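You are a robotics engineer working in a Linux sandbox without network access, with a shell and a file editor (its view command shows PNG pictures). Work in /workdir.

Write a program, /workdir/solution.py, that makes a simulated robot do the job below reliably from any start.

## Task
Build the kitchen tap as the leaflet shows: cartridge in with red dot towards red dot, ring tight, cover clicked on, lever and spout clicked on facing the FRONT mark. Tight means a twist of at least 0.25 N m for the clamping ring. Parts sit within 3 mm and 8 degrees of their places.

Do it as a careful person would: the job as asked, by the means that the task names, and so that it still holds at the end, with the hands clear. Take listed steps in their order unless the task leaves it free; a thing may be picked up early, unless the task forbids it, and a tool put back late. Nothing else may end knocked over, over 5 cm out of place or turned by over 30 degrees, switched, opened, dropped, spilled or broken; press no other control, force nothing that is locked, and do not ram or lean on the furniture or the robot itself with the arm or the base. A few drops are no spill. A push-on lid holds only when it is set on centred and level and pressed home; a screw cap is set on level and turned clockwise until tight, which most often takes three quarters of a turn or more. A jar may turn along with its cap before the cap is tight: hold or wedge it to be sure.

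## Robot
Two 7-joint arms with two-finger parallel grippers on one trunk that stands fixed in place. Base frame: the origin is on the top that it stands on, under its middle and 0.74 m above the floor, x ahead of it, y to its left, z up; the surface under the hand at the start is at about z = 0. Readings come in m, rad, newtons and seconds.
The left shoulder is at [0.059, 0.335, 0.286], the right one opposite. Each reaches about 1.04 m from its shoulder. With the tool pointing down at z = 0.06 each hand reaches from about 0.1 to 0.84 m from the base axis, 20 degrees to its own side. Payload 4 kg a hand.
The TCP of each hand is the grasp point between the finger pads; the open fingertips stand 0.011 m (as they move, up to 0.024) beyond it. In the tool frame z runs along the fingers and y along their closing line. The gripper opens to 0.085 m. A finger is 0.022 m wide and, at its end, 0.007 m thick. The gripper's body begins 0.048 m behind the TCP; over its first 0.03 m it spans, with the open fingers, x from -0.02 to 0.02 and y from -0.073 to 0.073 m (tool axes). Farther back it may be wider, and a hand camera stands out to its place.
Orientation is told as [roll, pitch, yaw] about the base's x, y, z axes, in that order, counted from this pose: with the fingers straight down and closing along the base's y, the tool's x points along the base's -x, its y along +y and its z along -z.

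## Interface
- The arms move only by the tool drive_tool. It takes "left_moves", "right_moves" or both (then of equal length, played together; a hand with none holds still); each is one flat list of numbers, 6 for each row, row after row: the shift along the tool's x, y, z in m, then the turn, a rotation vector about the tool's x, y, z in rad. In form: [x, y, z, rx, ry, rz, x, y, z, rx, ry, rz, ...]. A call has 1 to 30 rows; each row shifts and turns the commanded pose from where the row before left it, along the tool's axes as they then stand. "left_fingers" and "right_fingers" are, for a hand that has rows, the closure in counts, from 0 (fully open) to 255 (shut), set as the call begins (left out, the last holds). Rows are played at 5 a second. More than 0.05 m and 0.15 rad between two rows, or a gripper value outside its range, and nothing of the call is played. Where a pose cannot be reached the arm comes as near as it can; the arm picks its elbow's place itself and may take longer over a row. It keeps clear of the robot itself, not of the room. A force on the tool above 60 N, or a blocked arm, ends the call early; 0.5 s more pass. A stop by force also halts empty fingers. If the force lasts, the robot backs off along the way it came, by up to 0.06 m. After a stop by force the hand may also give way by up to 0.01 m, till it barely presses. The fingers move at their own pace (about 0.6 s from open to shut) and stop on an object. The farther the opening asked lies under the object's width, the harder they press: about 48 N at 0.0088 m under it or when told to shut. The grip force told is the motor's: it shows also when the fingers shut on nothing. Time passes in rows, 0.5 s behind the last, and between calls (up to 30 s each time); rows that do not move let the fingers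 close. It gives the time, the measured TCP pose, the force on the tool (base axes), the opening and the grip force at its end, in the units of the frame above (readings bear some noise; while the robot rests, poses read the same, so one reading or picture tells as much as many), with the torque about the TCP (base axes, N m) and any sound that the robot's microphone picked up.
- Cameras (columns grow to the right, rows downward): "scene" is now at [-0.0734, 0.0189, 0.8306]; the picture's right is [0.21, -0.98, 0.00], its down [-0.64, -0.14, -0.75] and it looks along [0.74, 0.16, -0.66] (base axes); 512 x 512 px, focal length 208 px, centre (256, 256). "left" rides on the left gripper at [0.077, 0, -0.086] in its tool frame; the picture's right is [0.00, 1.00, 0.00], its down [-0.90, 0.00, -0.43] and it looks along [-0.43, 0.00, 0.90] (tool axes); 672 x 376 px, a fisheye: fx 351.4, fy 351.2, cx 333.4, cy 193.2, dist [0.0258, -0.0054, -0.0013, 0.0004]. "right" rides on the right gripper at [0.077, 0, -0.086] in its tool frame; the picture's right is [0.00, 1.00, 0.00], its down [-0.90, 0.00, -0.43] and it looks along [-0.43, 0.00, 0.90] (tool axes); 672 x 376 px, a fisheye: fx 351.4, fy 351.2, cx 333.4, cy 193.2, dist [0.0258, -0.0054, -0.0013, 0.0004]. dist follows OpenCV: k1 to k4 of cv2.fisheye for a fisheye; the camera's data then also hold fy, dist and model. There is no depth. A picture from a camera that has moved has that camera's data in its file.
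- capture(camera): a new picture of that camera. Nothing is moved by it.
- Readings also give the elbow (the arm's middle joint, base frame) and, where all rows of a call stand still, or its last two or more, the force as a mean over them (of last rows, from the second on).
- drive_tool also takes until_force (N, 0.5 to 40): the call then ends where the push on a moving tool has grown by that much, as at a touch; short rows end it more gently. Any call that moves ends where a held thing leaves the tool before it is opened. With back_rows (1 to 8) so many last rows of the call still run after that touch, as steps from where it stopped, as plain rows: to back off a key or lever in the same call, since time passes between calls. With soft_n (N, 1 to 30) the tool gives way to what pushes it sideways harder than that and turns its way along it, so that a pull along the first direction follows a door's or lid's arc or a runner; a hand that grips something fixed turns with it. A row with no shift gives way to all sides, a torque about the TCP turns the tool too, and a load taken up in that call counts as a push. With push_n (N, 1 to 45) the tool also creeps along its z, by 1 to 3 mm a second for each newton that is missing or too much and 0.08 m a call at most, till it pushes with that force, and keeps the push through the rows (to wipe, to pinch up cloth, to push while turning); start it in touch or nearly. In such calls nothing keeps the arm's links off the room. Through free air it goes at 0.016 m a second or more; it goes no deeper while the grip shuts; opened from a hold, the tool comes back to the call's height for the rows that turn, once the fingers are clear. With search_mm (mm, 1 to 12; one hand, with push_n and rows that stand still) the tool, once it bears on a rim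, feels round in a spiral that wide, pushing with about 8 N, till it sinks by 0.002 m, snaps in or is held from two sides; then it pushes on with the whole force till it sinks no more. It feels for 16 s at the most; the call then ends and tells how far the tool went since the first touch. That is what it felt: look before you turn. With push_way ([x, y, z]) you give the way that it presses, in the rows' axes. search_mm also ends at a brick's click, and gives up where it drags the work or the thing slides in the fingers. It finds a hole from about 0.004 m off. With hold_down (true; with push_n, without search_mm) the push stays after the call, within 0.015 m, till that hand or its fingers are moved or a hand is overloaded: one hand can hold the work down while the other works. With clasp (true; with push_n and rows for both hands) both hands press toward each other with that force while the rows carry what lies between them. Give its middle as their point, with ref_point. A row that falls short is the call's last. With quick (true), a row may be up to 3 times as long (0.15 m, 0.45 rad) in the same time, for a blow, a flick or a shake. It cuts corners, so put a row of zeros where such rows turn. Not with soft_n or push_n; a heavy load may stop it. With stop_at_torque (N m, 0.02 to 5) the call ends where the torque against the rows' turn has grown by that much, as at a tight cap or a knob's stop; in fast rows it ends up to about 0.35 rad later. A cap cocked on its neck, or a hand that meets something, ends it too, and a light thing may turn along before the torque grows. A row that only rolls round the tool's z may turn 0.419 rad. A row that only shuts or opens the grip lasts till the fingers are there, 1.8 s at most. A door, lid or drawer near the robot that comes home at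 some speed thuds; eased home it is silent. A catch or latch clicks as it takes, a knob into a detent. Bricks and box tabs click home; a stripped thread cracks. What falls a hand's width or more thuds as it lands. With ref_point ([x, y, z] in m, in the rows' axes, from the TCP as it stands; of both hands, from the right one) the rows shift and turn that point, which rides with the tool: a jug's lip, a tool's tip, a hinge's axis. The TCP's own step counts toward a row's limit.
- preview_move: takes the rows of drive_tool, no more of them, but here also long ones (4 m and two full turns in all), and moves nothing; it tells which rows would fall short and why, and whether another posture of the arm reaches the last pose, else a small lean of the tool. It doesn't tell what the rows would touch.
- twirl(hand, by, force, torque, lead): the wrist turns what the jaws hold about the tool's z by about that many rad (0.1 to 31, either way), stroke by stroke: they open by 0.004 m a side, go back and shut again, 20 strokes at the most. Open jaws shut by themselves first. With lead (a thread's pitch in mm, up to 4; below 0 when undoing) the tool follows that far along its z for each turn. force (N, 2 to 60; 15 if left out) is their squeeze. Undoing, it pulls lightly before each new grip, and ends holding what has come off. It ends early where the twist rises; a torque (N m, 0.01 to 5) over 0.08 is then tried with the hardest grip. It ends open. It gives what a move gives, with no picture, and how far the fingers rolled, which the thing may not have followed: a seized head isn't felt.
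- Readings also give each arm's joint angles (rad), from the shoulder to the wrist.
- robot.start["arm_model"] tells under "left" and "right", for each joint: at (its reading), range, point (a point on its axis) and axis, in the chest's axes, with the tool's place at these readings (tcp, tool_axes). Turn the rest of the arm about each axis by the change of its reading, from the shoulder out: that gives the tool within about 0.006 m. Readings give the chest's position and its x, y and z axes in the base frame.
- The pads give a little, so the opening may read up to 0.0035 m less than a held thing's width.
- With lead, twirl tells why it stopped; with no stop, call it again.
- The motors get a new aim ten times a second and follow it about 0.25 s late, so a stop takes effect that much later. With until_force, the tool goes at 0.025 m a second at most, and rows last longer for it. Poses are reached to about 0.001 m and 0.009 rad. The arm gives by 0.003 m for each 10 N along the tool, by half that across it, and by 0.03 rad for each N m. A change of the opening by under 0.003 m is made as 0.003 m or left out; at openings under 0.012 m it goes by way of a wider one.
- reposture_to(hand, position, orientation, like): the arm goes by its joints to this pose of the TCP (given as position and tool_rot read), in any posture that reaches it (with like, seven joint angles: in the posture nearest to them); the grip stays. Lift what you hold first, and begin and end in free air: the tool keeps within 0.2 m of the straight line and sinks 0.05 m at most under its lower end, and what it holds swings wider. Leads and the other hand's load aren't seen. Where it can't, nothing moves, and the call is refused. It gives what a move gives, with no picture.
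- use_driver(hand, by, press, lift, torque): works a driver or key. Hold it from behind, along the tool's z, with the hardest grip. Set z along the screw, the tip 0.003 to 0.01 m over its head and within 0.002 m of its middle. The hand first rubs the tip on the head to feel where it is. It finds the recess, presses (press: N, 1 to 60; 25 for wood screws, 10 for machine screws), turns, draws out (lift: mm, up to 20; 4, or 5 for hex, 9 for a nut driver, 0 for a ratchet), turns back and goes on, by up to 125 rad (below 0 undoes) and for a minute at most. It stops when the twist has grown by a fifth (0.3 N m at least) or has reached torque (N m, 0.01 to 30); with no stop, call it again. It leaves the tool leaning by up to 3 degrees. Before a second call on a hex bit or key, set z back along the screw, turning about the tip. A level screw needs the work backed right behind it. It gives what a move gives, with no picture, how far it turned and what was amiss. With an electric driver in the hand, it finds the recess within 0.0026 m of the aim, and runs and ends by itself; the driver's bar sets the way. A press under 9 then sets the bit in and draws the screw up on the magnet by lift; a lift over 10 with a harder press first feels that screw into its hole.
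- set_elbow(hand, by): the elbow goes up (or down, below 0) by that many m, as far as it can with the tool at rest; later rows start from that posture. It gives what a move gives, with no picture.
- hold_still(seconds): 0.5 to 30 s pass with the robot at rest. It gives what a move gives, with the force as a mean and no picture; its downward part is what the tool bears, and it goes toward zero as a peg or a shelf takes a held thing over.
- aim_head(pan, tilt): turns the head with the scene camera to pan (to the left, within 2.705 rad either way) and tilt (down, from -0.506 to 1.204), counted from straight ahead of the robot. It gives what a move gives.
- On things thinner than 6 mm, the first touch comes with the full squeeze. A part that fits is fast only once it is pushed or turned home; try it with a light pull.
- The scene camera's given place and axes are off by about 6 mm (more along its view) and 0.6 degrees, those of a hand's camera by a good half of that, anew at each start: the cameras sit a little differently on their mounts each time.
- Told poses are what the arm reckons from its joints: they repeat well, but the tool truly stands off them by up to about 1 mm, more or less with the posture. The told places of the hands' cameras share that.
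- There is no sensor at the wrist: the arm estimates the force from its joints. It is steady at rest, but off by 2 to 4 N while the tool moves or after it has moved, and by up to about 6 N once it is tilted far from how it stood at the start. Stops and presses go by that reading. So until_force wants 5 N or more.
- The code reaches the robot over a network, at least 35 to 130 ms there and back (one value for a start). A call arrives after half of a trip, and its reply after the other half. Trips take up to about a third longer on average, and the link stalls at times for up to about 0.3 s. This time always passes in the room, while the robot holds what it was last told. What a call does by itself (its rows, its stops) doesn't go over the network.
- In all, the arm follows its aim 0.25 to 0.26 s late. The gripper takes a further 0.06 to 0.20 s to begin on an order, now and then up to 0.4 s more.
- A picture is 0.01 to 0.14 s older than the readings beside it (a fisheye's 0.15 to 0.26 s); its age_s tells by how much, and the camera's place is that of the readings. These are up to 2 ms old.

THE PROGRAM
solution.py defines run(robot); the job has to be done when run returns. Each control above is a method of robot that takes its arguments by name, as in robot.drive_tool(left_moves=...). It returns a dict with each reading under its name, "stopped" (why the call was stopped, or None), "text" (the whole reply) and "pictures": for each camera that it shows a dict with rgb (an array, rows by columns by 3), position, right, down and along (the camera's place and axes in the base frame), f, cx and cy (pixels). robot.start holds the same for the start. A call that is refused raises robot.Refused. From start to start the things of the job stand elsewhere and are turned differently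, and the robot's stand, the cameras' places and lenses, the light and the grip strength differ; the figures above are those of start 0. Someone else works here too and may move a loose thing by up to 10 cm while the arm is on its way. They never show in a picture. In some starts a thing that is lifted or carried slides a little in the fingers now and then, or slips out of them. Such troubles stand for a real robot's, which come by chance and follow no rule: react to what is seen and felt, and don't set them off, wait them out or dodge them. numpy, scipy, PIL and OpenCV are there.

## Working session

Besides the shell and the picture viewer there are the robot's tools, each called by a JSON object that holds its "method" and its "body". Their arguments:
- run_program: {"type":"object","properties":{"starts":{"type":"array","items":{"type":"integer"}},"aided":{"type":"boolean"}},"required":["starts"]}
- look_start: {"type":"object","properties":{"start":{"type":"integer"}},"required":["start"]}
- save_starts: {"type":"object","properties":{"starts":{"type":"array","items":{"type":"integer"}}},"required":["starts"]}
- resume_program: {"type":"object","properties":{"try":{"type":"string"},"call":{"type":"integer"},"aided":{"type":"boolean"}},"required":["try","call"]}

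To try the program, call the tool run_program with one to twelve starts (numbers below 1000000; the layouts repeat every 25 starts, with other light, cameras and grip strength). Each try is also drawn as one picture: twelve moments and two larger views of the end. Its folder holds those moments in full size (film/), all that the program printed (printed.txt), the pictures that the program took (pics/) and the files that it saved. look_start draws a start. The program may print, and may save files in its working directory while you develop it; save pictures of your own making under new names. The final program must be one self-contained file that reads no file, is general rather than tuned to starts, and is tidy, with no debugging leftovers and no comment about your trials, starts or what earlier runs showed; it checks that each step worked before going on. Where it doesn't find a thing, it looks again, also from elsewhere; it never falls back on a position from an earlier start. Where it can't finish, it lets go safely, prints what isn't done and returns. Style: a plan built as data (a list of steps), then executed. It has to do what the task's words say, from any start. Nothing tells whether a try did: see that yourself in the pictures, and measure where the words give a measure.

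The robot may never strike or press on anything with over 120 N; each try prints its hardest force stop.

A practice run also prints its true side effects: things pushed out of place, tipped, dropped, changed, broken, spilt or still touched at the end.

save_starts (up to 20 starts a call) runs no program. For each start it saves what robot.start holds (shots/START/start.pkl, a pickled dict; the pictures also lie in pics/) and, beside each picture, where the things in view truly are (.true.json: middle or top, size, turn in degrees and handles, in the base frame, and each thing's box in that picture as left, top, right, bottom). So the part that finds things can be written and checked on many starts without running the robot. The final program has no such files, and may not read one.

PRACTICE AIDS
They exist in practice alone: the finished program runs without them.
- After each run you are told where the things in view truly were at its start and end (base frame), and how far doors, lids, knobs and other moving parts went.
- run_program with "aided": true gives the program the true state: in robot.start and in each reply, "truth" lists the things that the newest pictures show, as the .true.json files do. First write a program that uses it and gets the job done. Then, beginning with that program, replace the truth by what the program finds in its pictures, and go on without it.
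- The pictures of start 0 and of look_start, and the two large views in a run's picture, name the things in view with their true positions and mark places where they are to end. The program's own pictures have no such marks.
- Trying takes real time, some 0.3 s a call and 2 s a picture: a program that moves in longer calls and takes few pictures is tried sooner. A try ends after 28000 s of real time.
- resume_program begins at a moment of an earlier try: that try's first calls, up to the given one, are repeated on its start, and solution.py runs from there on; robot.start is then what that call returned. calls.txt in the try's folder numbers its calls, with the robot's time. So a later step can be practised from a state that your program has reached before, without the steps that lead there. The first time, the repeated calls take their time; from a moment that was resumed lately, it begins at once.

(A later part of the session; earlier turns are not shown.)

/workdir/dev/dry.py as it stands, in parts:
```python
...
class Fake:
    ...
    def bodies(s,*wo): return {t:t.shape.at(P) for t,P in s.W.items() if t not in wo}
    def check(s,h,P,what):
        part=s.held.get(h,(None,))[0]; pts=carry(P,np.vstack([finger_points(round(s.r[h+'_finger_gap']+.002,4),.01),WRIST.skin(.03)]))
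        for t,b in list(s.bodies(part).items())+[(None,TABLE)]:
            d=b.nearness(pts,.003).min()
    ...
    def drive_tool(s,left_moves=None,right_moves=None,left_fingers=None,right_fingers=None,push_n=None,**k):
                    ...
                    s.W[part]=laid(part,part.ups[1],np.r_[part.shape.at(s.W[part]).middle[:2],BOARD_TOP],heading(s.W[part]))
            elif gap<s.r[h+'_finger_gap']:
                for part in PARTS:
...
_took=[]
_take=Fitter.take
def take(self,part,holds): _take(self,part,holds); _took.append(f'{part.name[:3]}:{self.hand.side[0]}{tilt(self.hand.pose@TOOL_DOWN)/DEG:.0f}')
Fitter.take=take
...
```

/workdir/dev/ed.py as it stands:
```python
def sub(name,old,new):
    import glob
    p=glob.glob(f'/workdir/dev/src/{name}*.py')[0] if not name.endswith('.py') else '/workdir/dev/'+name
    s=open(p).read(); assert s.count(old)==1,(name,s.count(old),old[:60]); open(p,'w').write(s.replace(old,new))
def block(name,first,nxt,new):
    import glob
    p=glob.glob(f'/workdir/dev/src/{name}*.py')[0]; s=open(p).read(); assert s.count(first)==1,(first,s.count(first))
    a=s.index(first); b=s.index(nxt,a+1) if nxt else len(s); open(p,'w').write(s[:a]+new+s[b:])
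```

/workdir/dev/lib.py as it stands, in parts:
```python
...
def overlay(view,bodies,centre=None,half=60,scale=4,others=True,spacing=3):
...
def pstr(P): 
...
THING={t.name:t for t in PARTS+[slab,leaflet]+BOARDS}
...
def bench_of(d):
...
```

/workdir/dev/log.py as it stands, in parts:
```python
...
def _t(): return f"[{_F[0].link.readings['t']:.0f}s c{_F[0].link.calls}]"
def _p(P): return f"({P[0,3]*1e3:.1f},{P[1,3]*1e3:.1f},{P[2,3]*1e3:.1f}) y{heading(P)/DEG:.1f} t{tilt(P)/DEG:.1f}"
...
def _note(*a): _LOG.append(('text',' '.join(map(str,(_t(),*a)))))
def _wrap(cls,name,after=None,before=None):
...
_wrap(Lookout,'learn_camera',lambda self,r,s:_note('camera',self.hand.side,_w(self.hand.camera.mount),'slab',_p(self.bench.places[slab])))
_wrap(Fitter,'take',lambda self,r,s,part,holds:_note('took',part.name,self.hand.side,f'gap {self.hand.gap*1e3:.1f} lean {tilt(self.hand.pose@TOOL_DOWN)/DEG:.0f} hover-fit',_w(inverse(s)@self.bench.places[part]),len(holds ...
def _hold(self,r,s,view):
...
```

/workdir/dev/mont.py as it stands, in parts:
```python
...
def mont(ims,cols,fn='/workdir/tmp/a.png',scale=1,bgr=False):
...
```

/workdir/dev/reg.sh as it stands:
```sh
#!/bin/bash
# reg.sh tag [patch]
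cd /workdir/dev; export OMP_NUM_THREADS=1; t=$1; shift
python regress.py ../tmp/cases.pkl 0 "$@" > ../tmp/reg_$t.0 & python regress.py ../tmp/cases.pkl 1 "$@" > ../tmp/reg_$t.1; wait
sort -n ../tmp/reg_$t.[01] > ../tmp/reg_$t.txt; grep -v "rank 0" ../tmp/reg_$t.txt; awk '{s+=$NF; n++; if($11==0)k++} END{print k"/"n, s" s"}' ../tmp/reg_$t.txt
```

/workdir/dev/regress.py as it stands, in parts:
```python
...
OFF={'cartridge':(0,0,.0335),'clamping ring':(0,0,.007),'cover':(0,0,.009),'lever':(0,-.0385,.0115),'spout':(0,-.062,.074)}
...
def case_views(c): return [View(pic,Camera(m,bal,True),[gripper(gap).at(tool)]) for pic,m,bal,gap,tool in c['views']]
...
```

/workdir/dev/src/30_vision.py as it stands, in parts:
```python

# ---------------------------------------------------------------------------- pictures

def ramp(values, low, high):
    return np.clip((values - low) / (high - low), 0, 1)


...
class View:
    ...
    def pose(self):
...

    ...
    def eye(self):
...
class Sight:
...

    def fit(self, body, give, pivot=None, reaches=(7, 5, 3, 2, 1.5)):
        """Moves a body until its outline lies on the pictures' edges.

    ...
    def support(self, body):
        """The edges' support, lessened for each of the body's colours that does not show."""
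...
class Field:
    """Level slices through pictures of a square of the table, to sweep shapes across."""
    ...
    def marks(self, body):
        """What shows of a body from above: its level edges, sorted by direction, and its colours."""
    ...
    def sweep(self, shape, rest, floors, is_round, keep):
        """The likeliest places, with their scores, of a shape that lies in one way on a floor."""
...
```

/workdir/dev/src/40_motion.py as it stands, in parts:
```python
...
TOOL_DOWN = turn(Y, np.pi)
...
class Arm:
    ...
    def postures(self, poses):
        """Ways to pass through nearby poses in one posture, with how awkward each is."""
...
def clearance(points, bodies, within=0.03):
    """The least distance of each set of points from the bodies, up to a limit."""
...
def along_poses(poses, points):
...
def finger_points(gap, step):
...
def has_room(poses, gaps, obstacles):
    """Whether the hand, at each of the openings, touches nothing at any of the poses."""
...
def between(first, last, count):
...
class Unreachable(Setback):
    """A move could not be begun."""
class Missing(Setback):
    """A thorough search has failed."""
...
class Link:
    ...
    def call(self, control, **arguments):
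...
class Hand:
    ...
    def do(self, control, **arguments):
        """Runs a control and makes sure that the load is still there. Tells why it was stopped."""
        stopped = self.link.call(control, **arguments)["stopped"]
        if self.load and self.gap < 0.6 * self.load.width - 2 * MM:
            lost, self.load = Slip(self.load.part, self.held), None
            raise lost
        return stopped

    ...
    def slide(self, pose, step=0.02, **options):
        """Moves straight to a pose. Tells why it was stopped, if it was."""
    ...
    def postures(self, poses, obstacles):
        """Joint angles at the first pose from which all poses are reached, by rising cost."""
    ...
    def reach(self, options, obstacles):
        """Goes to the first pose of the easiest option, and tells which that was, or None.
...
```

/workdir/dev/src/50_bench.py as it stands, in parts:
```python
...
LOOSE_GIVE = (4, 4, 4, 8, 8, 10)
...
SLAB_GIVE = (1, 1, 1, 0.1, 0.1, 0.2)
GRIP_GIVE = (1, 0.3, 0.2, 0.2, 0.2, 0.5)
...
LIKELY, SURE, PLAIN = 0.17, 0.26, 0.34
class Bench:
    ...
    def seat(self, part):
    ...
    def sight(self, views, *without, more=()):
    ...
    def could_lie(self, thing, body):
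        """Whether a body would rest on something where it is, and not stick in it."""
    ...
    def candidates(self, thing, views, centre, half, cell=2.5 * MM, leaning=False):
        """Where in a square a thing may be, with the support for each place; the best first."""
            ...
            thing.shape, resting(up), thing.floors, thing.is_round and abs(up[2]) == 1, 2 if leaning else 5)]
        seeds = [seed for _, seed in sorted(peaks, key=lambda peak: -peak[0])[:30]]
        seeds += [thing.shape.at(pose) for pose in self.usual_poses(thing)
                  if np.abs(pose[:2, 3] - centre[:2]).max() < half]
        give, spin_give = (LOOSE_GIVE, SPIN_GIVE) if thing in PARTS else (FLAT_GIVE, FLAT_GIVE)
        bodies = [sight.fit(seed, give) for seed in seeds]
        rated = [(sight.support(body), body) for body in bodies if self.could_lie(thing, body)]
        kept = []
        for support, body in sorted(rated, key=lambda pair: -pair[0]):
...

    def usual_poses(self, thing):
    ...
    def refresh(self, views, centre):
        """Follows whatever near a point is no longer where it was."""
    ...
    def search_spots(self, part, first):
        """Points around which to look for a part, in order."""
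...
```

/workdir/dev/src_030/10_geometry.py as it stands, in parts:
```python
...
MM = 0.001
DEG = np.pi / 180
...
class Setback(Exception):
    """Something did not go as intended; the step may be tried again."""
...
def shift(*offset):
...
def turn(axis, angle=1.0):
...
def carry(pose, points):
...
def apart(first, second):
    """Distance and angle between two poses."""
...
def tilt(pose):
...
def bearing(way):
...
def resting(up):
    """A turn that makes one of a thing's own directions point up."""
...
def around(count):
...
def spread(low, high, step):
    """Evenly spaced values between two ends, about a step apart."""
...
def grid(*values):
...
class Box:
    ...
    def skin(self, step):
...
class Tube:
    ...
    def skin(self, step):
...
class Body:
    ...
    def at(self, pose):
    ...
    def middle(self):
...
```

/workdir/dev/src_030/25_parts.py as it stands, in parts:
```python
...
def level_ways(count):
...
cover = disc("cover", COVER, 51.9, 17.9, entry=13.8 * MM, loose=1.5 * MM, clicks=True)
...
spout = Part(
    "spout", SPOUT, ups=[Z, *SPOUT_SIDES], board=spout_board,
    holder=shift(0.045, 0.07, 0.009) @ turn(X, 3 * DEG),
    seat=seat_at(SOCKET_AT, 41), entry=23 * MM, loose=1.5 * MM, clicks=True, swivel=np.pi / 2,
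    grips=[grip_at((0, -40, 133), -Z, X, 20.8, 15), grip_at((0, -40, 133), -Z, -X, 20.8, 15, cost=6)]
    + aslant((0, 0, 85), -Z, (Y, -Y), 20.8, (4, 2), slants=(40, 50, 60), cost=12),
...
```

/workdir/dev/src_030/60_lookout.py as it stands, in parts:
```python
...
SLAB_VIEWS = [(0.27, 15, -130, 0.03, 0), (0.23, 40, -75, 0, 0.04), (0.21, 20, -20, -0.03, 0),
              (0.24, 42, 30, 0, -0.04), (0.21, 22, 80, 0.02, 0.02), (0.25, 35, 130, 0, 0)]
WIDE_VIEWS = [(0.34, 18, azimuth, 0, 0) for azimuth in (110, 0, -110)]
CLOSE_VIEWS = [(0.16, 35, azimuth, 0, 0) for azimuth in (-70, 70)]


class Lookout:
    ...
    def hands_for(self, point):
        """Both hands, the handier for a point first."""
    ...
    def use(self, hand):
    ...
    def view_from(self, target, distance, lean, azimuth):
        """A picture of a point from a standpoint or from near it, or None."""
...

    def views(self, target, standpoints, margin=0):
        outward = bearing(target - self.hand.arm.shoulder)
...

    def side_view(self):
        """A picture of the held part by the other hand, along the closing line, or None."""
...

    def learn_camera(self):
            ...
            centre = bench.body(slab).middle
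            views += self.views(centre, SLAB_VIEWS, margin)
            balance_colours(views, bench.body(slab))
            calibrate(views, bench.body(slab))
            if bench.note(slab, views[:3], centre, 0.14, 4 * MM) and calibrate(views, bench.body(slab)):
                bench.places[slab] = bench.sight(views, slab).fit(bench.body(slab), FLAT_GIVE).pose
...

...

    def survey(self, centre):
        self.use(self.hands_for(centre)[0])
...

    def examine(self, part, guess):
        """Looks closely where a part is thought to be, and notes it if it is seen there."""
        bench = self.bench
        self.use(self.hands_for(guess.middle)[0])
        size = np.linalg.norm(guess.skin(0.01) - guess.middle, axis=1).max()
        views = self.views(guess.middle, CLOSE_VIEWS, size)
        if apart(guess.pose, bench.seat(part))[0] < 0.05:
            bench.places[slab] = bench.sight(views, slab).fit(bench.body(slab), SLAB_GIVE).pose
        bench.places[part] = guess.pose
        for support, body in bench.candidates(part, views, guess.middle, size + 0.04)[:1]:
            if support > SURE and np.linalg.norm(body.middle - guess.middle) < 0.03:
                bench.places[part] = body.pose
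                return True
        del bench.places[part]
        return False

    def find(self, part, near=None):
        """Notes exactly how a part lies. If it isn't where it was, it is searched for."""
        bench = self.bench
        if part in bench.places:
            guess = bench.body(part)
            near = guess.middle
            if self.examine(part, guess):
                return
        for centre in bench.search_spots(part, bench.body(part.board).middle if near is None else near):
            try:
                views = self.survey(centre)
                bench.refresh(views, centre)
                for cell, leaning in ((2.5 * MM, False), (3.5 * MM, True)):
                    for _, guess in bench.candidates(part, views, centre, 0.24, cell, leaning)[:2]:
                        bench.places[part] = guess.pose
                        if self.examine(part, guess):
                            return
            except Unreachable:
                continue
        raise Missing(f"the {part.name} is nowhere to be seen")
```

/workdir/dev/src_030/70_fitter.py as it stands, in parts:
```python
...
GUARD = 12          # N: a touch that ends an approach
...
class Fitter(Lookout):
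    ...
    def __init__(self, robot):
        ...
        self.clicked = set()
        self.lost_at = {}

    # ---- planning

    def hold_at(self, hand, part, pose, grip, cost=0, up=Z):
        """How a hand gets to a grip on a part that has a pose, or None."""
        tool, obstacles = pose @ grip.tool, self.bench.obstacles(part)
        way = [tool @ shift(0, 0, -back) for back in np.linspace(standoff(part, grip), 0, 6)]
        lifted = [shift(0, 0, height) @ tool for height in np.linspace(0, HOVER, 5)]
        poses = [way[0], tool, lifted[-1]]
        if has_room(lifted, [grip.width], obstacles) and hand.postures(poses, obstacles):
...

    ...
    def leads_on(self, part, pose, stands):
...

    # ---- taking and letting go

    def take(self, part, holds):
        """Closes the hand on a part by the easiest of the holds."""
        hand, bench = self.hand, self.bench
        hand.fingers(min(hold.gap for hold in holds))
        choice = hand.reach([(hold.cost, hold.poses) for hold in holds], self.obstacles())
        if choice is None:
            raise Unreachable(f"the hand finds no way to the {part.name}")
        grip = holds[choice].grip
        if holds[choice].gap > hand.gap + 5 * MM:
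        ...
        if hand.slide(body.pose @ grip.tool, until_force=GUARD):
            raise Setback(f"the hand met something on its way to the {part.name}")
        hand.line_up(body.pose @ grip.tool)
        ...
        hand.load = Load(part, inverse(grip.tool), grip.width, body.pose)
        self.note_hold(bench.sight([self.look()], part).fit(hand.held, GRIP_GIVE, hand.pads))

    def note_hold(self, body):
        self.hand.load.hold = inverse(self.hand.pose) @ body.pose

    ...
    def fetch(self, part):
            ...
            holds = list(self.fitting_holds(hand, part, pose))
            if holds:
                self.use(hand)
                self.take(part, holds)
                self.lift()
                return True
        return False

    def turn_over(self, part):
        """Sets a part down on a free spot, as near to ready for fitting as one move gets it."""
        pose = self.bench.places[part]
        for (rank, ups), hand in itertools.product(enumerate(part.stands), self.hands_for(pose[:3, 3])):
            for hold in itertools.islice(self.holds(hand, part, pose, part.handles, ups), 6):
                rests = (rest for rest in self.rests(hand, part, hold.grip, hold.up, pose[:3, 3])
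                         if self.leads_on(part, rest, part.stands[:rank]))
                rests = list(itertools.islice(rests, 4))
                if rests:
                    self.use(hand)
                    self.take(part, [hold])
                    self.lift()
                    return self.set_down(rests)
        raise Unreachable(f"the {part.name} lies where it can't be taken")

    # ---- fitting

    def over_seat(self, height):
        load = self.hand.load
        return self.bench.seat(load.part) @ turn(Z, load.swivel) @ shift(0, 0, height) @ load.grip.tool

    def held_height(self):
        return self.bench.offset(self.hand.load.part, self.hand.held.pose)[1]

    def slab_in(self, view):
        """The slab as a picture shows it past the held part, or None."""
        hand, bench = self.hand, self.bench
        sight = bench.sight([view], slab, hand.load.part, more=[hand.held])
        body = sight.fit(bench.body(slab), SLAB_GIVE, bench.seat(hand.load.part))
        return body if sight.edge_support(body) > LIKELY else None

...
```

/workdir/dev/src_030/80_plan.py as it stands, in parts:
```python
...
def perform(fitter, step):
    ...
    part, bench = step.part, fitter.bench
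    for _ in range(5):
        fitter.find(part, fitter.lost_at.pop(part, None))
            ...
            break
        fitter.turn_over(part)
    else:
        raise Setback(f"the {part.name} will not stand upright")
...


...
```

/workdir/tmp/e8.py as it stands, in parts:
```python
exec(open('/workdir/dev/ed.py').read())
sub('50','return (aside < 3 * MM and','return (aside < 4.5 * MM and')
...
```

```bash
cd /workdir/dev; cat > /tmp/t.py <<'EOF'
import sys; sys.argv=['x','../tmp/cases.pkl','0']
exec(open('/workdir/dev/regress.py').read().split("if __name__")[0])
C=pickle.load(open(A[0],'rb')); ims=[]
for i in (28,47,59,81):
    c=C[i]; p=THING[c['part']]; b=bench_of(c); size=np.linalg.norm(p.shape.skin(.01)-p.shape.middle,axis=1).max(); V=case_views(c)
    s=b.sight(V,p); F=Field(s,c['centre'],.24 if c['wide'] else size+.04,2.5*MM); print(i,c['truth'],list(c['places']))
    near=[]
    for up in p.ups:
        e,sh=F.marks(p.shape.at(resting(up))); pk=F.sweep(p.shape,resting(up),p.floors,False,5)
        print('  ',np.round(up,1),[len(x) for x in e],len(sh),[(round(sc,2),round(np.linalg.norm(carry(x.pose,OFF[p.name])-c['truth']['centre'])*1e3)) for sc,x in pk]); near+=pk
    sc,x=min(near,key=lambda k:np.linalg.norm(carry(k[1].pose,OFF[p.name])-c['truth']['centre']))
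    f=s.fit(x,LOOSE_GIVE); print('   seed',pstr(x.pose),'fit',pstr(f.pose),round(s.support(f),2),b.could_lie(p,f))
    ims.append(overlay(V[0],[x,f],x.middle,half=160,scale=1.6,others=False))
mont(ims,4)
EOF
python /tmp/t.py
```

```text
28 {'name': 'tap spout', 'centre': [0.656, 0.223, 0.08], 'size': [0.03, 0.154, 0.144], 'yaw': 42.0, 'tilt': 3, 'foot_top_z': [0.005, 0.156]} ['leaflet', 'slab', 'valve parts board', 'spout parts board', 'lever', 'cartridge', 'clamping ring']
   [0. 0. 1.] [13, 47] 35 [(-1.04, 9), (-1.07, 18), (-1.16, 34), (-1.22, 34), (-1.24, 76)]
   [ 1.  0. -0.] [30, 36] 35 [(-1.18, 105), (-1.24, 74), (-1.26, 87), (-1.27, 70), (-1.3, 144)]
   [-1. -0. -0.] [30, 35] 35 [(-1.23, 70), (-1.24, 52), (-1.25, 92), (-1.28, 248), (-1.29, 83)]
   seed (690.7,176.3,-2.2) yaw -144.4 tilt 0.0 fit (691.7,177.5,1.5) yaw -141.3 tilt 1.0 0.23 True
47 {'name': 'tap spout', 'centre': [0.688, 0.247, 0.08], 'size': [0.03, 0.154, 0.144], 'yaw': 37.0, 'tilt': 3, 'foot_top_z': [0.005, 0.156]} ['leaflet', 'slab', 'valve parts board', 'spout parts board', 'cartridge', 'clamping ring', 'cover']
   [0. 0. 1.] [13, 47] 35 [(-1.0, 20), (-1.1, 16), (-1.13, 26), (-1.17, 60), (-1.19, 32)]
   [ 1.  0. -0.] [30, 36] 35 [(-1.21, 82), (-1.24, 76), (-1.25, 56), (-1.3, 259), (-1.34, 69)]
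   [-1. -0. -0.] [30, 35] 35 [(-1.16, 86), (-1.23, 78), (-1.24, 53), (-1.26, 81), (-1.29, 58)]
   seed (732.4,186.3,-2.2) yaw -144.4 tilt 0.0 fit (741.7,184.8,-0.3) yaw -142.7 tilt 4.1 0.14 True
59 {'name': 'tap spout', 'centre': [0.463, 0.306, 0.08], 'size': [0.03, 0.154, 0.144], 'yaw': 86.0, 'tilt': 3, 'foot_top_z': [0.005, 0.156]} ['leaflet', 'slab', 'valve parts board', 'spout parts board', 'cartridge', 'clamping ring', 'cover']
   [0. 0. 1.] [13, 47] 35 [(-1.09, 3), (-1.11, 9), (-1.24, 248), (-1.24, 39), (-1.27, 134)]
   [ 1.  0. -0.] [30, 36] 35 [(-1.25, 66), (-1.27, 34), (-1.3, 255), (-1.31, 249), (-1.32, 77)]
   [-1. -0. -0.] [30, 35] 35 [(-1.27, 38), (-1.28, 277), (-1.28, 247), (-1.31, 37), (-1.31, 158)]
   seed (527.7,300.1,6.8) yaw -94.2 tilt 0.0 fit (525.1,295.4,5.9) yaw -94.7 tilt 2.0 0.21 True
81 {'name': 'tap spout', 'centre': [0.498, 0.229, 0.022], 'size': [0.03, 0.154, 0.144], 'yaw': -59.0, 'tilt': 93, 'foot_top_z': [0.004, 0.04]} ['leaflet', 'slab', 'valve parts board', 'spout parts board', 'cartridge', 'clamping ring', 'cover', 'lever']
   [0. 0. 1.] [13, 47] 35 [(-1.32, 62), (-1.35, 90), (-1.35, 57), (-1.4, 106), (-1.41, 87)]
   [ 1.  0. -0.] [30, 36] 35 [(-0.93, 9), (-1.36, 32), (-1.36, 117), (-1.4, 114), (-1.43, 46)]
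   [-1. -0. -0.] [30, 35] 35 [(-0.94, 4), (-1.12, 10), (-1.28, 9), (-1.43, 52), (-1.44, 124)]
   seed (587.9,252.1,26.0) yaw -127.0 tilt 92.9 fit (586.0,252.1,23.8) yaw -126.1 tilt 92.0 0.12 True
```

View /workdir/tmp/a.png

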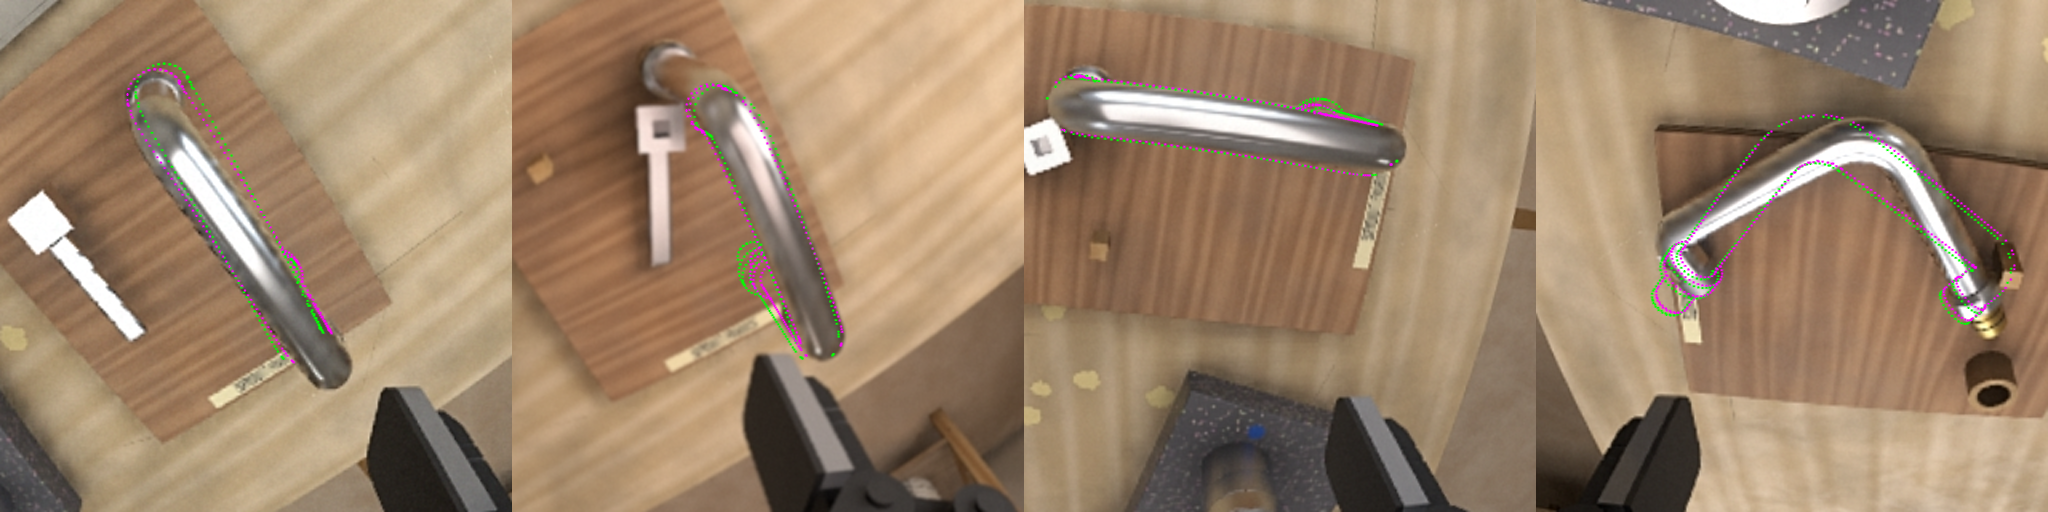

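```bash
cd /workdir/dev; cat > /tmp/t.py <<'EOF'
import sys; sys.argv=['x','../tmp/cases.pkl','0']
exec(open('/workdir/dev/regress.py').read().split("if __name__")[0])
C=pickle.load(open(A[0],'rb')); ims=[]
for i,ups in ((81,[spout.ups[1]]),(10,cover.ups)):
    c=C[i]; p=THING[c['part']]; b=bench_of(c); size=np.linalg.norm(p.shape.skin(.01)-p.shape.middle,axis=1).max(); V=case_views(c)
    s=b.sight(V,p); F=Field(s,c['centre'],size+.04,2.5*MM); print(c['truth'])
    for up in ups:
      for sc,x in F.sweep(p.shape,resting(up),p.floors,p.is_round and abs(up[2])==1,5)[:2]:
        print(np.round(up,1),round(sc,2),pstr(x.pose))
        for R in ((7,5,3,2,1.5),(7,7,5,3,2,1.5),(11,7,5,3,2,1.5),(14,10,7,5,3,2,1.5)):
            f=s.fit(x,LOOSE_GIVE,reaches=R); print('    ',R,pstr(f.pose),round(s.support(f),2),b.could_lie(p,f))
EOF
python /tmp/t.py
```

```text
{'name': 'tap spout', 'centre': [0.498, 0.229, 0.022], 'size': [0.03, 0.154, 0.144], 'yaw': -59.0, 'tilt': 93, 'foot_top_z': [0.004, 0.04]}
[ 1.  0. -0.] -0.93 (406.5,267.2,17.0) yaw 117.3 tilt 92.9
     (7, 5, 3, 2, 1.5) (404.3,265.5,8.2) yaw 115.0 tilt 86.5 0.22 True
     (7, 7, 5, 3, 2, 1.5) (404.1,264.9,4.7) yaw 115.6 tilt 84.9 0.24 False
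     (11, 7, 5, 3, 2, 1.5) (404.1,262.1,8.9) yaw 118.8 tilt 87.9 0.21 True
     (14, 10, 7, 5, 3, 2, 1.5) (405.0,259.0,19.0) yaw 120.6 tilt 91.7 0.33 True
[ 1.  0. -0.] -1.36 (456.1,331.9,26.0) yaw 56.3 tilt 92.9
     (7, 5, 3, 2, 1.5) (455.1,330.0,24.0) yaw 56.6 tilt 93.2 0.07 True
     (7, 7, 5, 3, 2, 1.5) (454.6,330.3,21.1) yaw 56.9 tilt 92.1 0.07 True
     (11, 7, 5, 3, 2, 1.5) (455.3,330.4,25.6) yaw 56.5 tilt 94.1 0.07 True
     (14, 10, 7, 5, 3, 2, 1.5) (457.2,329.6,34.4) yaw 55.0 tilt 97.0 0.07 True
{'name': 'tap cover', 'centre': [0.571, -0.124, 0.016], 'size': [0.052, 0.052, 0.018], 'yaw': 169.0, 'tilt': 163, 'foot_top_z': [0.0, 0.032]}
[0. 0. 1.] -0.89 (571.5,-125.0,9.0) yaw 0.0 tilt 0.0
     (7, 5, 3, 2, 1.5) (571.1,-126.2,7.7) yaw -0.0 tilt 1.8 0.26 True
     (7, 7, 5, 3, 2, 1.5) (571.2,-126.8,7.2) yaw -0.0 tilt 3.5 0.3 True
     (11, 7, 5, 3, 2, 1.5) (571.4,-126.9,7.0) yaw -0.0 tilt 2.8 0.3 True
     (14, 10, 7, 5, 3, 2, 1.5) (570.7,-125.8,7.9) yaw 0.0 tilt 15.9 0.46 True
[0. 0. 1.] -1.21 (569.0,-112.5,0.0) yaw 0.0 tilt 0.0
     (7, 5, 3, 2, 1.5) (568.2,-114.8,0.7) yaw 0.0 tilt 1.5 0.19 True
     (7, 7, 5, 3, 2, 1.5) (568.0,-114.9,1.0) yaw -0.0 tilt 0.7 0.2 True
     (11, 7, 5, 3, 2, 1.5) (567.0,-112.8,4.9) yaw -0.0 tilt 7.9 0.21 True
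     (14, 10, 7, 5, 3, 2, 1.5) (567.8,-114.8,7.5) yaw 0.0 tilt 8.3 0.25 True
[-0. -0. -1.] -0.88 (571.5,-125.0,26.9) yaw 0.0 tilt 180.0
     (7, 5, 3, 2, 1.5) (571.7,-125.7,25.9) yaw -19.2 tilt 175.4 0.34 True
     (7, 7, 5, 3, 2, 1.5) (571.7,-125.7,25.8) yaw -19.4 tilt 174.9 0.34 True
     (11, 7, 5, 3, 2, 1.5) (571.3,-120.9,24.2) yaw -20.7 tilt 163.3 0.57 True
     (14, 10, 7, 5, 3, 2, 1.5) (571.3,-120.9,24.2) yaw -20.9 tilt 163.3 0.57 True
[-0. -0. -1.] -1.25 (566.5,-105.0,53.9) yaw 0.0 tilt 180.0
     (7, 5, 3, 2, 1.5) (565.9,-104.9,54.1) yaw -122.8 tilt 170.9 0.15 False
     (7, 7, 5, 3, 2, 1.5) (566.0,-104.9,53.8) yaw -132.7 tilt 170.1 0.15 False
     (11, 7, 5, 3, 2, 1.5) (565.9,-104.8,53.2) yaw -149.5 tilt 170.1 0.15 False
     (14, 10, 7, 5, 3, 2, 1.5) (566.0,-104.9,52.9) yaw -131.7 tilt 168.9 0.14 False
[1. 0. 0.] -1.05 (570.1,-108.7,25.9) yaw 98.7 tilt 90.0
     (7, 5, 3, 2, 1.5) (569.0,-108.6,24.3) yaw 105.6 tilt 90.6 0.21 True
     (7, 7, 5, 3, 2, 1.5) (568.2,-108.6,24.4) yaw 109.2 tilt 90.9 0.23 True
     (11, 7, 5, 3, 2, 1.5) (568.0,-108.6,24.2) yaw 110.3 tilt 90.9 0.25 True
     (14, 10, 7, 5, 3, 2, 1.5) (567.6,-109.2,24.1) yaw 111.2 tilt 90.1 0.23 True
[1. 0. 0.] -1.13 (576.2,-126.2,25.9) yaw -75.5 tilt 90.0
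     (7, 5, 3, 2, 1.5) (575.5,-124.8,25.4) yaw -71.1 tilt 89.7 0.24 True
     (7, 7, 5, 3, 2, 1.5) (575.4,-124.8,25.2) yaw -70.3 tilt 90.0 0.23 True
     (11, 7, 5, 3, 2, 1.5) (574.6,-125.1,24.5) yaw -67.9 tilt 91.7 0.22 True
     (14, 10, 7, 5, 3, 2, 1.5) (574.7,-125.6,25.2) yaw -64.1 tilt 94.1 0.26 True
```

```bash
cd /workdir/dev; python - <<'EOF'
exec(open('/workdir/dev/ed.py').read())
sub('50','''        seeds = [seed for _, seed in sorted(peaks, key=lambda peak: -peak[0])[:30]]
        seeds += [thing.shape.at(pose) for pose in self.usual_poses(thing)
                  if np.abs(pose[:2, 3] - centre[:2]).max() < half]
''','''        seeds = [thing.shape.at(pose) for pose in self.usual_poses(thing)
                 if np.abs(pose[:2, 3] - centre[:2]).max() < half]
        seeds += [seed for _, seed in sorted(peaks, key=lambda peak: -peak[0])[:24]]
''')
sub('50','''        bodies = [sight.fit(seed, give) for seed in seeds]
''','''        bodies = [sight.fit(seed, give) for seed in seeds]
        bodies += [sight.fit(seed, give, reaches=(14, 10, *REACHES)) for seed in seeds[:9]]
''')
sub('30',"reaches=(7, 5, 3, 2, 1.5)):","reaches=REACHES):")
sub('30','''def ramp(values, low, high):''','''REACHES = (7, 5, 3, 2, 1.5)     # pixels: how far a fit looks for edges, round by round


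def ramp(values, low, high):''')
sub('30','''pictures

''' ,'''pictures

''') if 0 else None
EOF
./reg.sh f; paste <(cut -d' ' -f1,4,5,13,15 ../tmp/reg_b.txt) <(cut -d' ' -f13,15 ../tmp/reg_f.txt) | awk '$4-$6>0.03||$6-$4>0.03||$7>0.27'
```

```text
47 030_start114 624 spout wide tilt 3 z 0.08 rank -1 true 0.00 false 0.24 9s
81/82 497 s
12 cover wide 0.52 0.20	0.66 0.18
27 lever wide 0.46 0.24	0.45 0.28
28 spout wide 0.47 0.23	0.25 0.21
29 cartridge wide 0.40 0.28	0.40 0.28
47 spout wide 0.19 0.18	0.00 0.24
58 lever wide 0.52 0.29	0.51 0.29
59 spout wide 0.54 0.20	0.22 0.00
61 lever close 0.58 0.40	0.58 0.40
69 lever close 0.26 0.18	0.37 0.19
81 spout close 0.38 0.00	0.33 0.00
```

```bash
cd /workdir/dev; python - <<'EOF'
exec(open('/workdir/dev/ed.py').read())
# slips
sub('40','''        stopped = self.link.call(control, **arguments)["stopped"]
''','''        stopped = self.link.call(control, **arguments)["stopped"]
        if self.load and "left the tool" in str(stopped):
            self.link.call("hold_still", seconds=1)
''')
# looking
sub('60','''WIDE_VIEWS = [(0.34, 18, azimuth, 0, 0) for azimuth in (110, 0, -110)]
CLOSE_VIEWS = [(0.16, 35, azimuth, 0, 0) for azimuth in (-70, 70)]
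''','''WIDE_VIEWS = [(0.34, 18, azimuth, 0, 0) for azimuth in (110, 0, -110)]
CLOSE_VIEWS = [(0.16, 35, -70, 0, 0), (0.16, 35, 70, 0, 0), (0.2, 25, 180, 0, 0),
               (0.22, 15, 70, 0, 0), (0.22, 15, -70, 0, 0)]
''')
block('60','    def views(self, target','    def side_view','''    def views(self, target, standpoints, margin=0, enough=None):
        """Pictures of a point from those standpoints that the hand at work gets to."""
        outward = bearing(target - self.hand.arm.shoulder)
        views = (self.view_from(target + (*aside, 0), distance + margin, lean * DEG, outward + azimuth * DEG)
                 for distance, lean, azimuth, *aside in standpoints)
        return list(itertools.islice(filter(None, views), enough))

    def survey(self, target, standpoints=WIDE_VIEWS, **options):
        """Two or more pictures of a point, by whichever hand gets them."""
        for hand in self.hands_for(target):
            self.use(hand)
            views = self.views(target, standpoints, **options)
            if len(views) > 1:
                return views
        raise Unreachable("the hands find no standpoints to look from")

''')
sub('60','''            views += self.views(centre, SLAB_VIEWS, margin)
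''','''            views += self.views(centre, SLAB_VIEWS, margin)
            if len(views) < 3:
                continue
''')
block('60','    def survey(self, centre):',None,'''    def examine(self, part, guess):
        """Looks closely where a part is thought to be, and notes it if it is seen there."""
        bench = self.bench
        bench.places[part] = guess.pose
        size = np.linalg.norm(guess.skin(0.01) - guess.middle, axis=1).max()
        try:
            views = self.survey(guess.middle, CLOSE_VIEWS, margin=size, enough=2)
        except Unreachable:
            views = []
        if views and apart(guess.pose, bench.seat(part))[0] < 0.05:
            bench.places[slab] = bench.sight(views, slab).fit(bench.body(slab), SLAB_GIVE).pose
        for support, body in views and bench.candidates(part, views, guess.middle, size + 0.04)[:1]:
            if support > SURE and np.linalg.norm(body.middle - guess.middle) < 0.03:
                bench.places[part] = body.pose
                return True
        del bench.places[part]
        return False

    def guesses(self, part, near):
        """Where a part may be: its last place, then what surveys show well, then what they hint at."""
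        bench, hints = self.bench, []
        if part in bench.places:
            near = bench.body(part).middle
            yield bench.body(part)
        for centre in bench.search_spots(part, bench.body(part.board).middle if near is None else near):
            try:
                views = self.survey(centre)
            except Unreachable:
                continue
            bench.refresh(views, centre)
            for cell, leaning in ((2.5 * MM, False), (3.5 * MM, True)):
                found = bench.candidates(part, views, centre, 0.24, cell, leaning)[:2]
                yield from (body for support, body in found if support >= SURE)
                hints += [(support, body) for support, body in found if support < SURE]
        yield from (body for _, body in sorted(hints, key=lambda hint: -hint[0])[:8])

    def find(self, part, near=None):
        """Notes exactly how a part lies. If it isn't where it was, it is searched for."""
        if not any(self.examine(part, guess) for guess in self.guesses(part, near)):
            raise Missing(f"the {part.name} is nowhere to be seen")
''')
# handling
sub('70','''        self.lost_at = {}
''','''        self.lost_at = {}
        self.bumps = []     # poses that the tool could not get to
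''')
sub('70','''        tool, obstacles = pose @ grip.tool, self.bench.obstacles(part)
''','''        tool, obstacles = pose @ grip.tool, self.bench.obstacles(part)
        if any(np.less(apart(tool, bump), (0.015, 20 * DEG)).all() for bump in self.bumps):
            return None
''')
sub('70','''    # ---- taking and letting go

    def take(self, part, holds):
        """Closes the hand on a part by the easiest of the holds."""
        hand, bench = self.hand, self.bench
''','''    def shoves(self, hand, part):
        """The tool's poses for pushing a part, with shut fingers, to where it can be taken."""
        bench = self.bench
        body, obstacles = bench.body(part), bench.obstacles(part)
        skin, fingers = body.skin(0.004), finger_points(0, 0.005)
        floor = skin[:, 2].min()
        ways = sorted(level_ways(16), key=(body.middle - bench.body(slab).middle).dot)
        for distance, way in itertools.product((0.04, 0.07, 0.11), ways):
            slides = [shift(way * gone) for gone in spread(0.005, distance, 0.01)]
            rooms = clearance(along_poses([np.eye(4), *slides], skin[skin[:, 2] > floor + 5 * MM]), obstacles)
            if (rooms.min() < min(rooms[0] - MM, 0)
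                    or not self.leads_on(part, shift(way * distance) @ body.pose, part.stands)):
                continue
            for lean, side, roll in grid((0, 30, 50), around(4), (0, np.pi)):
                tool = turn(Z, bearing(way) + side) @ turn(Y, -lean * DEG) @ TOOL_DOWN @ turn(Z, roll)
                tips = carry(tool, fingers)
                tool = shift((*body.middle[:2], floor + 4 * MM) - tips[tips[:, 2] < tips[:, 2].min() + MM].mean(0)) @ tool
                starts = [shift(-way * back) @ tool for back in np.arange(0.02, 0.11, 0.004)]
                start = starts[np.argmax(clearance(along_poses(starts, fingers), [body]) > 4 * MM)]
                poses = [start @ shift(0, 0, -0.06), start, shift(way * (distance + 4 * MM)) @ start]
                if (has_room(between(*poses[1::-1], 6), [0], obstacles + [body])
                        and has_room(between(*poses[1:], 12), [0], obstacles) and hand.postures(poses, obstacles)):
                    yield poses
                    break

    # ---- taking and letting go

    def take(self, hand, part, holds):
        """Closes a hand on a part by the easiest of the holds. Tells whether it got to one."""
        bench = self.bench
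        self.use(hand)
''')
sub('70','''        if choice is None:
            raise Unreachable(f"the hand finds no way to the {part.name}")
        grip = holds[choice].grip''','''        if choice is None:
            return False
        grip = holds[choice].grip''')
sub('70','''            raise Setback(f"the hand met something on its way to the {part.name}")''','''            self.bumps.append(body.pose @ grip.tool)
            raise Setback(f"the hand met something on its way to the {part.name}")''')
sub('70','''.fit(hand.held, GRIP_GIVE, hand.pads))

    def note_hold''','''.fit(hand.held, GRIP_GIVE, hand.pads))
        return True

    def note_hold''')
sub('70','''            if holds:
                self.use(hand)
                self.take(part, holds)
                self.lift()
                return True
''','''            if holds and self.take(hand, part, holds):
                self.lift()
                return True
''')
block('70','    def turn_over(self, part):','    # ---- fitting','''    def turn_over(self, part):
        """Sets a part down as near to ready for fitting as one move gets it. Tells whether it could."""
        pose = self.bench.places[part]
        for (rank, ups), hand in itertools.product(enumerate(part.stands), self.hands_for(pose[:3, 3])):
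            for hold in itertools.islice(self.holds(hand, part, pose, part.handles, ups), 6):
                rests = (rest for rest in self.rests(hand, part, hold.grip, hold.up, pose[:3, 3])
                         if self.leads_on(part, rest, part.stands[:rank]))
                first = next(rests, None)
                if first is not None and self.take(hand, part, [hold]):
                    self.lift()
                    self.set_down(itertools.chain([first], rests))
                    return True
        return False

    def shove(self, part):
        """Pushes a part out of a cramped place."""
        for hand in self.hands_for(self.bench.body(part).middle):
            for poses in itertools.islice(self.shoves(hand, part), 4):
                self.use(hand)
                hand.fingers(0)
                if hand.reach([(0, poses)], self.obstacles()) is not None:
                    if not hand.slide(poses[1], until_force=GUARD):
                        hand.slide(poses[2], until_force=GUARD)
                        moved = (hand.pose - poses[1])[:2, 3]
                        self.bench.places[part] = shift(moved, 0) @ self.bench.places[part]
                    hand.slide(hand.pose @ shift(0, 0, -0.06))
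                    return
        raise Unreachable(f"the {part.name} lies where it can't be taken")

''')
sub('70','''            if holds:
                self.use(hand)
                self.take(part, holds)
                hand.load.swivel''','''            if holds and self.take(hand, part, holds):
                hand.load.swivel''')
sub('80','''        fitter.turn_over(part)
''','''        if not fitter.turn_over(part):
            fitter.shove(part)
''')
sub('80',"for _ in range(5):","for _ in range(7):")
sub('log.py',"""_wrap(Fitter,'take',lambda self,r,s,part,holds:_note(""","""_wrap(Fitter,'shove',None,lambda self,part:print(_t(),'shove',part.name,_p(self.bench.places[part])))
_wrap(Fitter,'take',lambda self,r,s,hand,part,holds:r and _note(""")
sub('log.py',"lambda self,part,holds:self.bench.places[part])","lambda self,hand,part,holds:self.bench.places[part])")
sub('dry.py',"def take(self,part,holds): _take(self,part,holds); _took.append(f'{part.name[:3]}:{self.hand.side[0]}{tilt(self.hand.pose@TOOL_DOWN)/DEG:.0f}')",
"""def take(self,hand,part,holds):
    r=_take(self,hand,part,holds); _took.append(f'{part.name[:3]}:{self.hand.side[0]}{tilt(self.hand.pose@TOOL_DOWN)/DEG:.0f}' if r else 'noway'); return r
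_shove=Fitter.shove
def shove(self,part):
    f=R[0]; f.ghost=part; P=self.bench.places[part]
    try: _shove(self,part)
    finally: f.ghost=None
    f.W[part]=self.bench.places[part]; _took.append(f'SHOVE{apart(P,f.W[part])[0]*1e3:.0f}/{tilt(self.hand.pose@TOOL_DOWN)/DEG:.0f}')
Fitter.shove=shove""")
sub('dry.py',"for t,b in list(s.bodies(part).items())","for t,b in list(s.bodies(part,getattr(s,'ghost',None)).items())")
sub('dry.py',"            elif gap<s.r[h+'_finger_gap']:","            elif gap<s.r[h+'_finger_gap'] and not getattr(s,'ghost',None):")
EOF
export OMP_NUM_THREADS=1; (timeout 560 python dry.py "range(25)" > ../tmp/d0.txt 2>&1 &  timeout 560 python dry.py "range(25)" lever > ../tmp/d1.txt 2>&1; wait); cat ../tmp/d0.txt ../tmp/d1.txt | cut -c1-220
```

```text
0 0 OK  261c 11s car:r0 cla:r0 cov:r0 lev:l17 spo:l3 spo:l0 
1 0 OK  262c 12s car:r0 cla:r0 cov:l0 lev:l2 spo:l3 spo:l0 
2 0 OK  262c 11s car:r0 cla:r0 cov:r0 lev:l2 spo:l3 spo:l0 
3 0 OK  266c 12s car:r0 cla:r0 cov:r0 lev:l13 spo:l3 spo:l0 
4 0 OK  265c 12s car:r0 cla:r0 cov:r0 lev:l2 spo:l3 spo:l0 
5 0 OK  260c 12s car:r0 cla:r0 cov:r0 lev:l2 spo:l3 spo:l0 
6 0 OK  290c 13s car:r28 car:l0 cla:r0 cov:r0 lev:l2 spo:l3 spo:l0 
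7 0 OK  283c 12s car:r0 cla:r0 cov:r0 lev:l11 lev:l12 spo:l3 spo:l0 
8 0 OK  269c 12s car:r0 cla:r0 cov:r0 lev:l11 spo:l3 spo:l0 
9 0 OK  263c 11s car:r0 cla:r0 cov:r0 lev:l2 spo:l3 spo:l0 
10 0 OK  269c 12s car:l0 cla:r0 cov:r0 lev:l11 spo:l3 spo:l0 
11 0 OK  260c 11s car:r0 cla:r0 cov:r0 lev:l2 spo:l3 spo:l0 
12 0 OK  261c 11s car:r0 cla:r0 cov:r0 lev:l2 spo:l3 spo:l0 
13 0 OK  265c 12s car:r0 cla:r0 cov:r0 lev:l2 spo:l3 spo:l0 
14 0 OK  268c 13s car:r0 cla:r0 cov:r0 lev:l2 spo:l3 spo:l0 
15 0 OK  259c 11s car:r0 cla:r0 cov:r0 lev:l2 spo:l3 spo:l0 
16 0 OK  268c 11s car:r0 cla:r0 cov:r0 lev:l2 spo:l3 spo:l0 
17 0 OK  285c 12s car:r0 cla:r0 cov:r0 lev:l11 lev:l12 spo:l3 spo:l0 
18 0 OK  264c 11s car:r0 cla:r0 cov:r0 lev:l11 spo:l3 spo:l0 
19 0 OK  261c 11s car:r0 cla:r0 cov:r0 lev:l2 spo:l3 spo:l0 
20 0 OK  267c 12s car:r0 cla:r0 cov:r0 lev:l2 spo:l3 spo:l0 
21 0 OK  266c 11s car:r0 cla:r0 cov:r0 lev:l2 spo:l3 spo:l0 
22 0 OK  265c 12s car:r0 cla:r0 cov:r0 lev:l2 spo:l3 spo:l0 
23 0 OK  290c 13s car:r45 car:l0 cla:r0 cov:r0 lev:l2 spo:l3 spo:l0 
24 0 OK  261c 11s car:r0 cla:r0 cov:r0 lev:l2 spo:l3 spo:l0 
0 0 OK  166c 8s lev:l17 lev:l15 lev:l30 lev:r12 lever up[-0. -1. -0.] (496.0,188.2,22.1) yaw -31.6 tilt 90.0 
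     Setback: the lever slipped out of the fingers x1
1 0 OK  191c 9s lev:l2 lev:l25 lev:l30 lev:r45 lev:r12 lever up[-1. -0. -0.] (616.5,206.3,22.1) yaw -145.4 tilt 90.0 
     Setback: the lever slipped out of the fingers x1
2 0 OK  199c 9s lev:l2 lev:l0 lev:l30 lev:r30 lev:r12 lever up[-0. -0. -1.] (563.5,221.2,32.1) yaw 0.0 tilt 180.0 
     Setback: the lever slipped out of the fingers x1
3 0 OK  174c 8s lev:l13 lev:r35 lev:r30 lev:l12 lever up[1. 0. 0.] (506.2,126.6,49.1) yaw 50.2 tilt 90.0 
     Setback: the lever slipped out of the fingers x1
4 0 OK  214c 28s lev:l2 SHOVE44/30 lev:l15 lev:l30 lev:l30 lev:r12 lever up[-1. -0. -0.] (599.8,214.3,22.1) yaw 56.4 tilt 90.0 
     Setback: the lever slipped out of the fingers x1
5 0 OK  175c 9s lev:l2 lev:l30 lev:r45 lev:l12 lever up[1. 0. 0.] (607.9,233.8,22.1) yaw -64.5 tilt 90.0 
     Setback: the lever slipped out of the fingers x1
6 0 OK  137c 6s lev:l2 lev:l12 lev:l12 lever up[0.  0.2 1. ] (528.3,281.8,12.4) yaw -13.8 tilt 12.4 
     Setback: the lever slipped out of the fingers x1
7 0 OK  143c 6s lev:l11 lev:l28 lev:l12 lever up[0.  0.2 1. ] (544.9,277.7,12.4) yaw 33.7 tilt 12.4 
     Setback: the lever slipped out of the fingers x1
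8 0 OK  198c 11s lev:l11 lev:l0 lev:l45 lev:l30 lev:r12 lever up[-0. -0. -1.] (587.3,217.2,32.1) yaw 0.0 tilt 180.0 
     Setback: the lever slipped out of the fingers x1
9 0 OK  189c 12s lev:l2 lev:l35 lev:r30 lev:r45 lev:r12 lever up[1. 0. 0.] (604.8,224.3,22.1) yaw 179.2 tilt 90.0 
     Setback: the lever slipped out of the fingers x1
10 0 OK  154c 13s lev:l11 SHOVE44/50 lev:l18 lev:l12 lever up[0.  0.2 1. ] (516.9,249.4,12.4) yaw 68.7 tilt 12.4 
     Setback: the lever slipped out of the fingers x1
11 0 OK  176c 10s lev:l2 lev:r60 lev:l60 lev:l12 lever up[-0. -0. -1.] (613.1,242.2,32.1) yaw 0.0 tilt 180.0 
     Setback: the lever slipped out of the fingers x1
12 0 OK  193c 9s lev:l2 lev:l0 lev:l30 lev:r45 lev:r12 lever up[-1. -0. -0.] (521.3,191.4,22.1) yaw 129.8 tilt 90.0 
     Setback: the lever slipped out of the fingers x1
13 0 OK  198c 9s lev:l2 lev:l0 lev:l30 lev:r45 lev:r12 lever up[1. 0. 0.] (557.5,105.8,22.1) yaw 177.6 tilt 90.0 
     Setback: the lever slipped out of the fingers x1
14 0 OK  197c 10s lev:l2 lev:l0 lev:l30 lev:l30 lev:r12 lever up[-0. -0. -1.] (486.7,31.9,59.1) yaw 0.0 tilt 180.0 
     Setback: the lever slipped out of the fingers x1
15 0 OK  191c 11s lev:l2 lev:l25 lev:l35 lev:r30 lev:r12 lever up[-1. -0. -0.] (654.8,216.8,22.1) yaw -117.0 tilt 90.0 
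     Setback: the lever slipped out of the fingers x1
16 0 OK  171c 9s lev:l2 lev:l15 lev:l30 lev:r12 lever up[-0. -1. -0.] (459.2,136.8,22.1) yaw 28.8 tilt 90.0 
     Setback: the lever slipped out of the fingers x1
17 0 OK  166c 8s lev:l11 lev:l15 lev:l30 lev:r12 lever up[-0. -1. -0.] (615.3,116.6,22.1) yaw 36.6 tilt 90.0 
     Setback: the lever slipped out of the fingers x1
18 0 OK  172c 7s lev:l11 lev:l15 lev:l30 lev:r12 lever up[-0. -1. -0.] (564.8,150.4,22.1) yaw -56.3 tilt 90.0 
     Setback: the lever slipped out of the fingers x1
19 0 OK  179c 10s lev:l2 lev:l45 lev:l60 lev:l12 lever up[-0. -0. -1.] (504.9,258.8,32.1) yaw 0.0 tilt 180.0 
     Setback: the lever slipped out of the fingers x1
20 0 OK  173c 8s lev:l2 lev:l35 lev:l30 lev:r12 lever up[1. 0. 0.] (473.4,305.6,22.1) yaw 42.3 tilt 90.0 
     Setback: the lever slipped out of the fingers x1
21 0 OK  195c 9s lev:l2 lev:l0 lev:l30 lev:r30 lev:r12 lever up[-0. -0. -1.] (596.5,189.3,32.1) yaw 0.0 tilt 180.0 
     Setback: the lever slipped out of the fingers x1
22 0 OK  195c 10s lev:l2 lev:l0 lev:l30 lev:r45 lev:r12 lever up[-1. -0. -0.] (521.7,213.5,22.1) yaw 68.5 tilt 90.0 
     Setback: the lever slipped out of the fingers x1
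23 0 OK  168c 6s lev:l2 lev:l30 lev:r45 lev:r12 lever up[-0. -0. -1.] (528.1,0.0,59.1) yaw 0.0 tilt 180.0 
     Setback: the lever slipped out of the fingers x1
24 0 OK  167c 7s lev:l2 lev:l30 lev:r45 lev:r12 lever up[-1. -0. -0.] (549.9,167.1,22.1) yaw 0.7 tilt 90.0 
     Setback: the lever slipped out of the fingers x1
```

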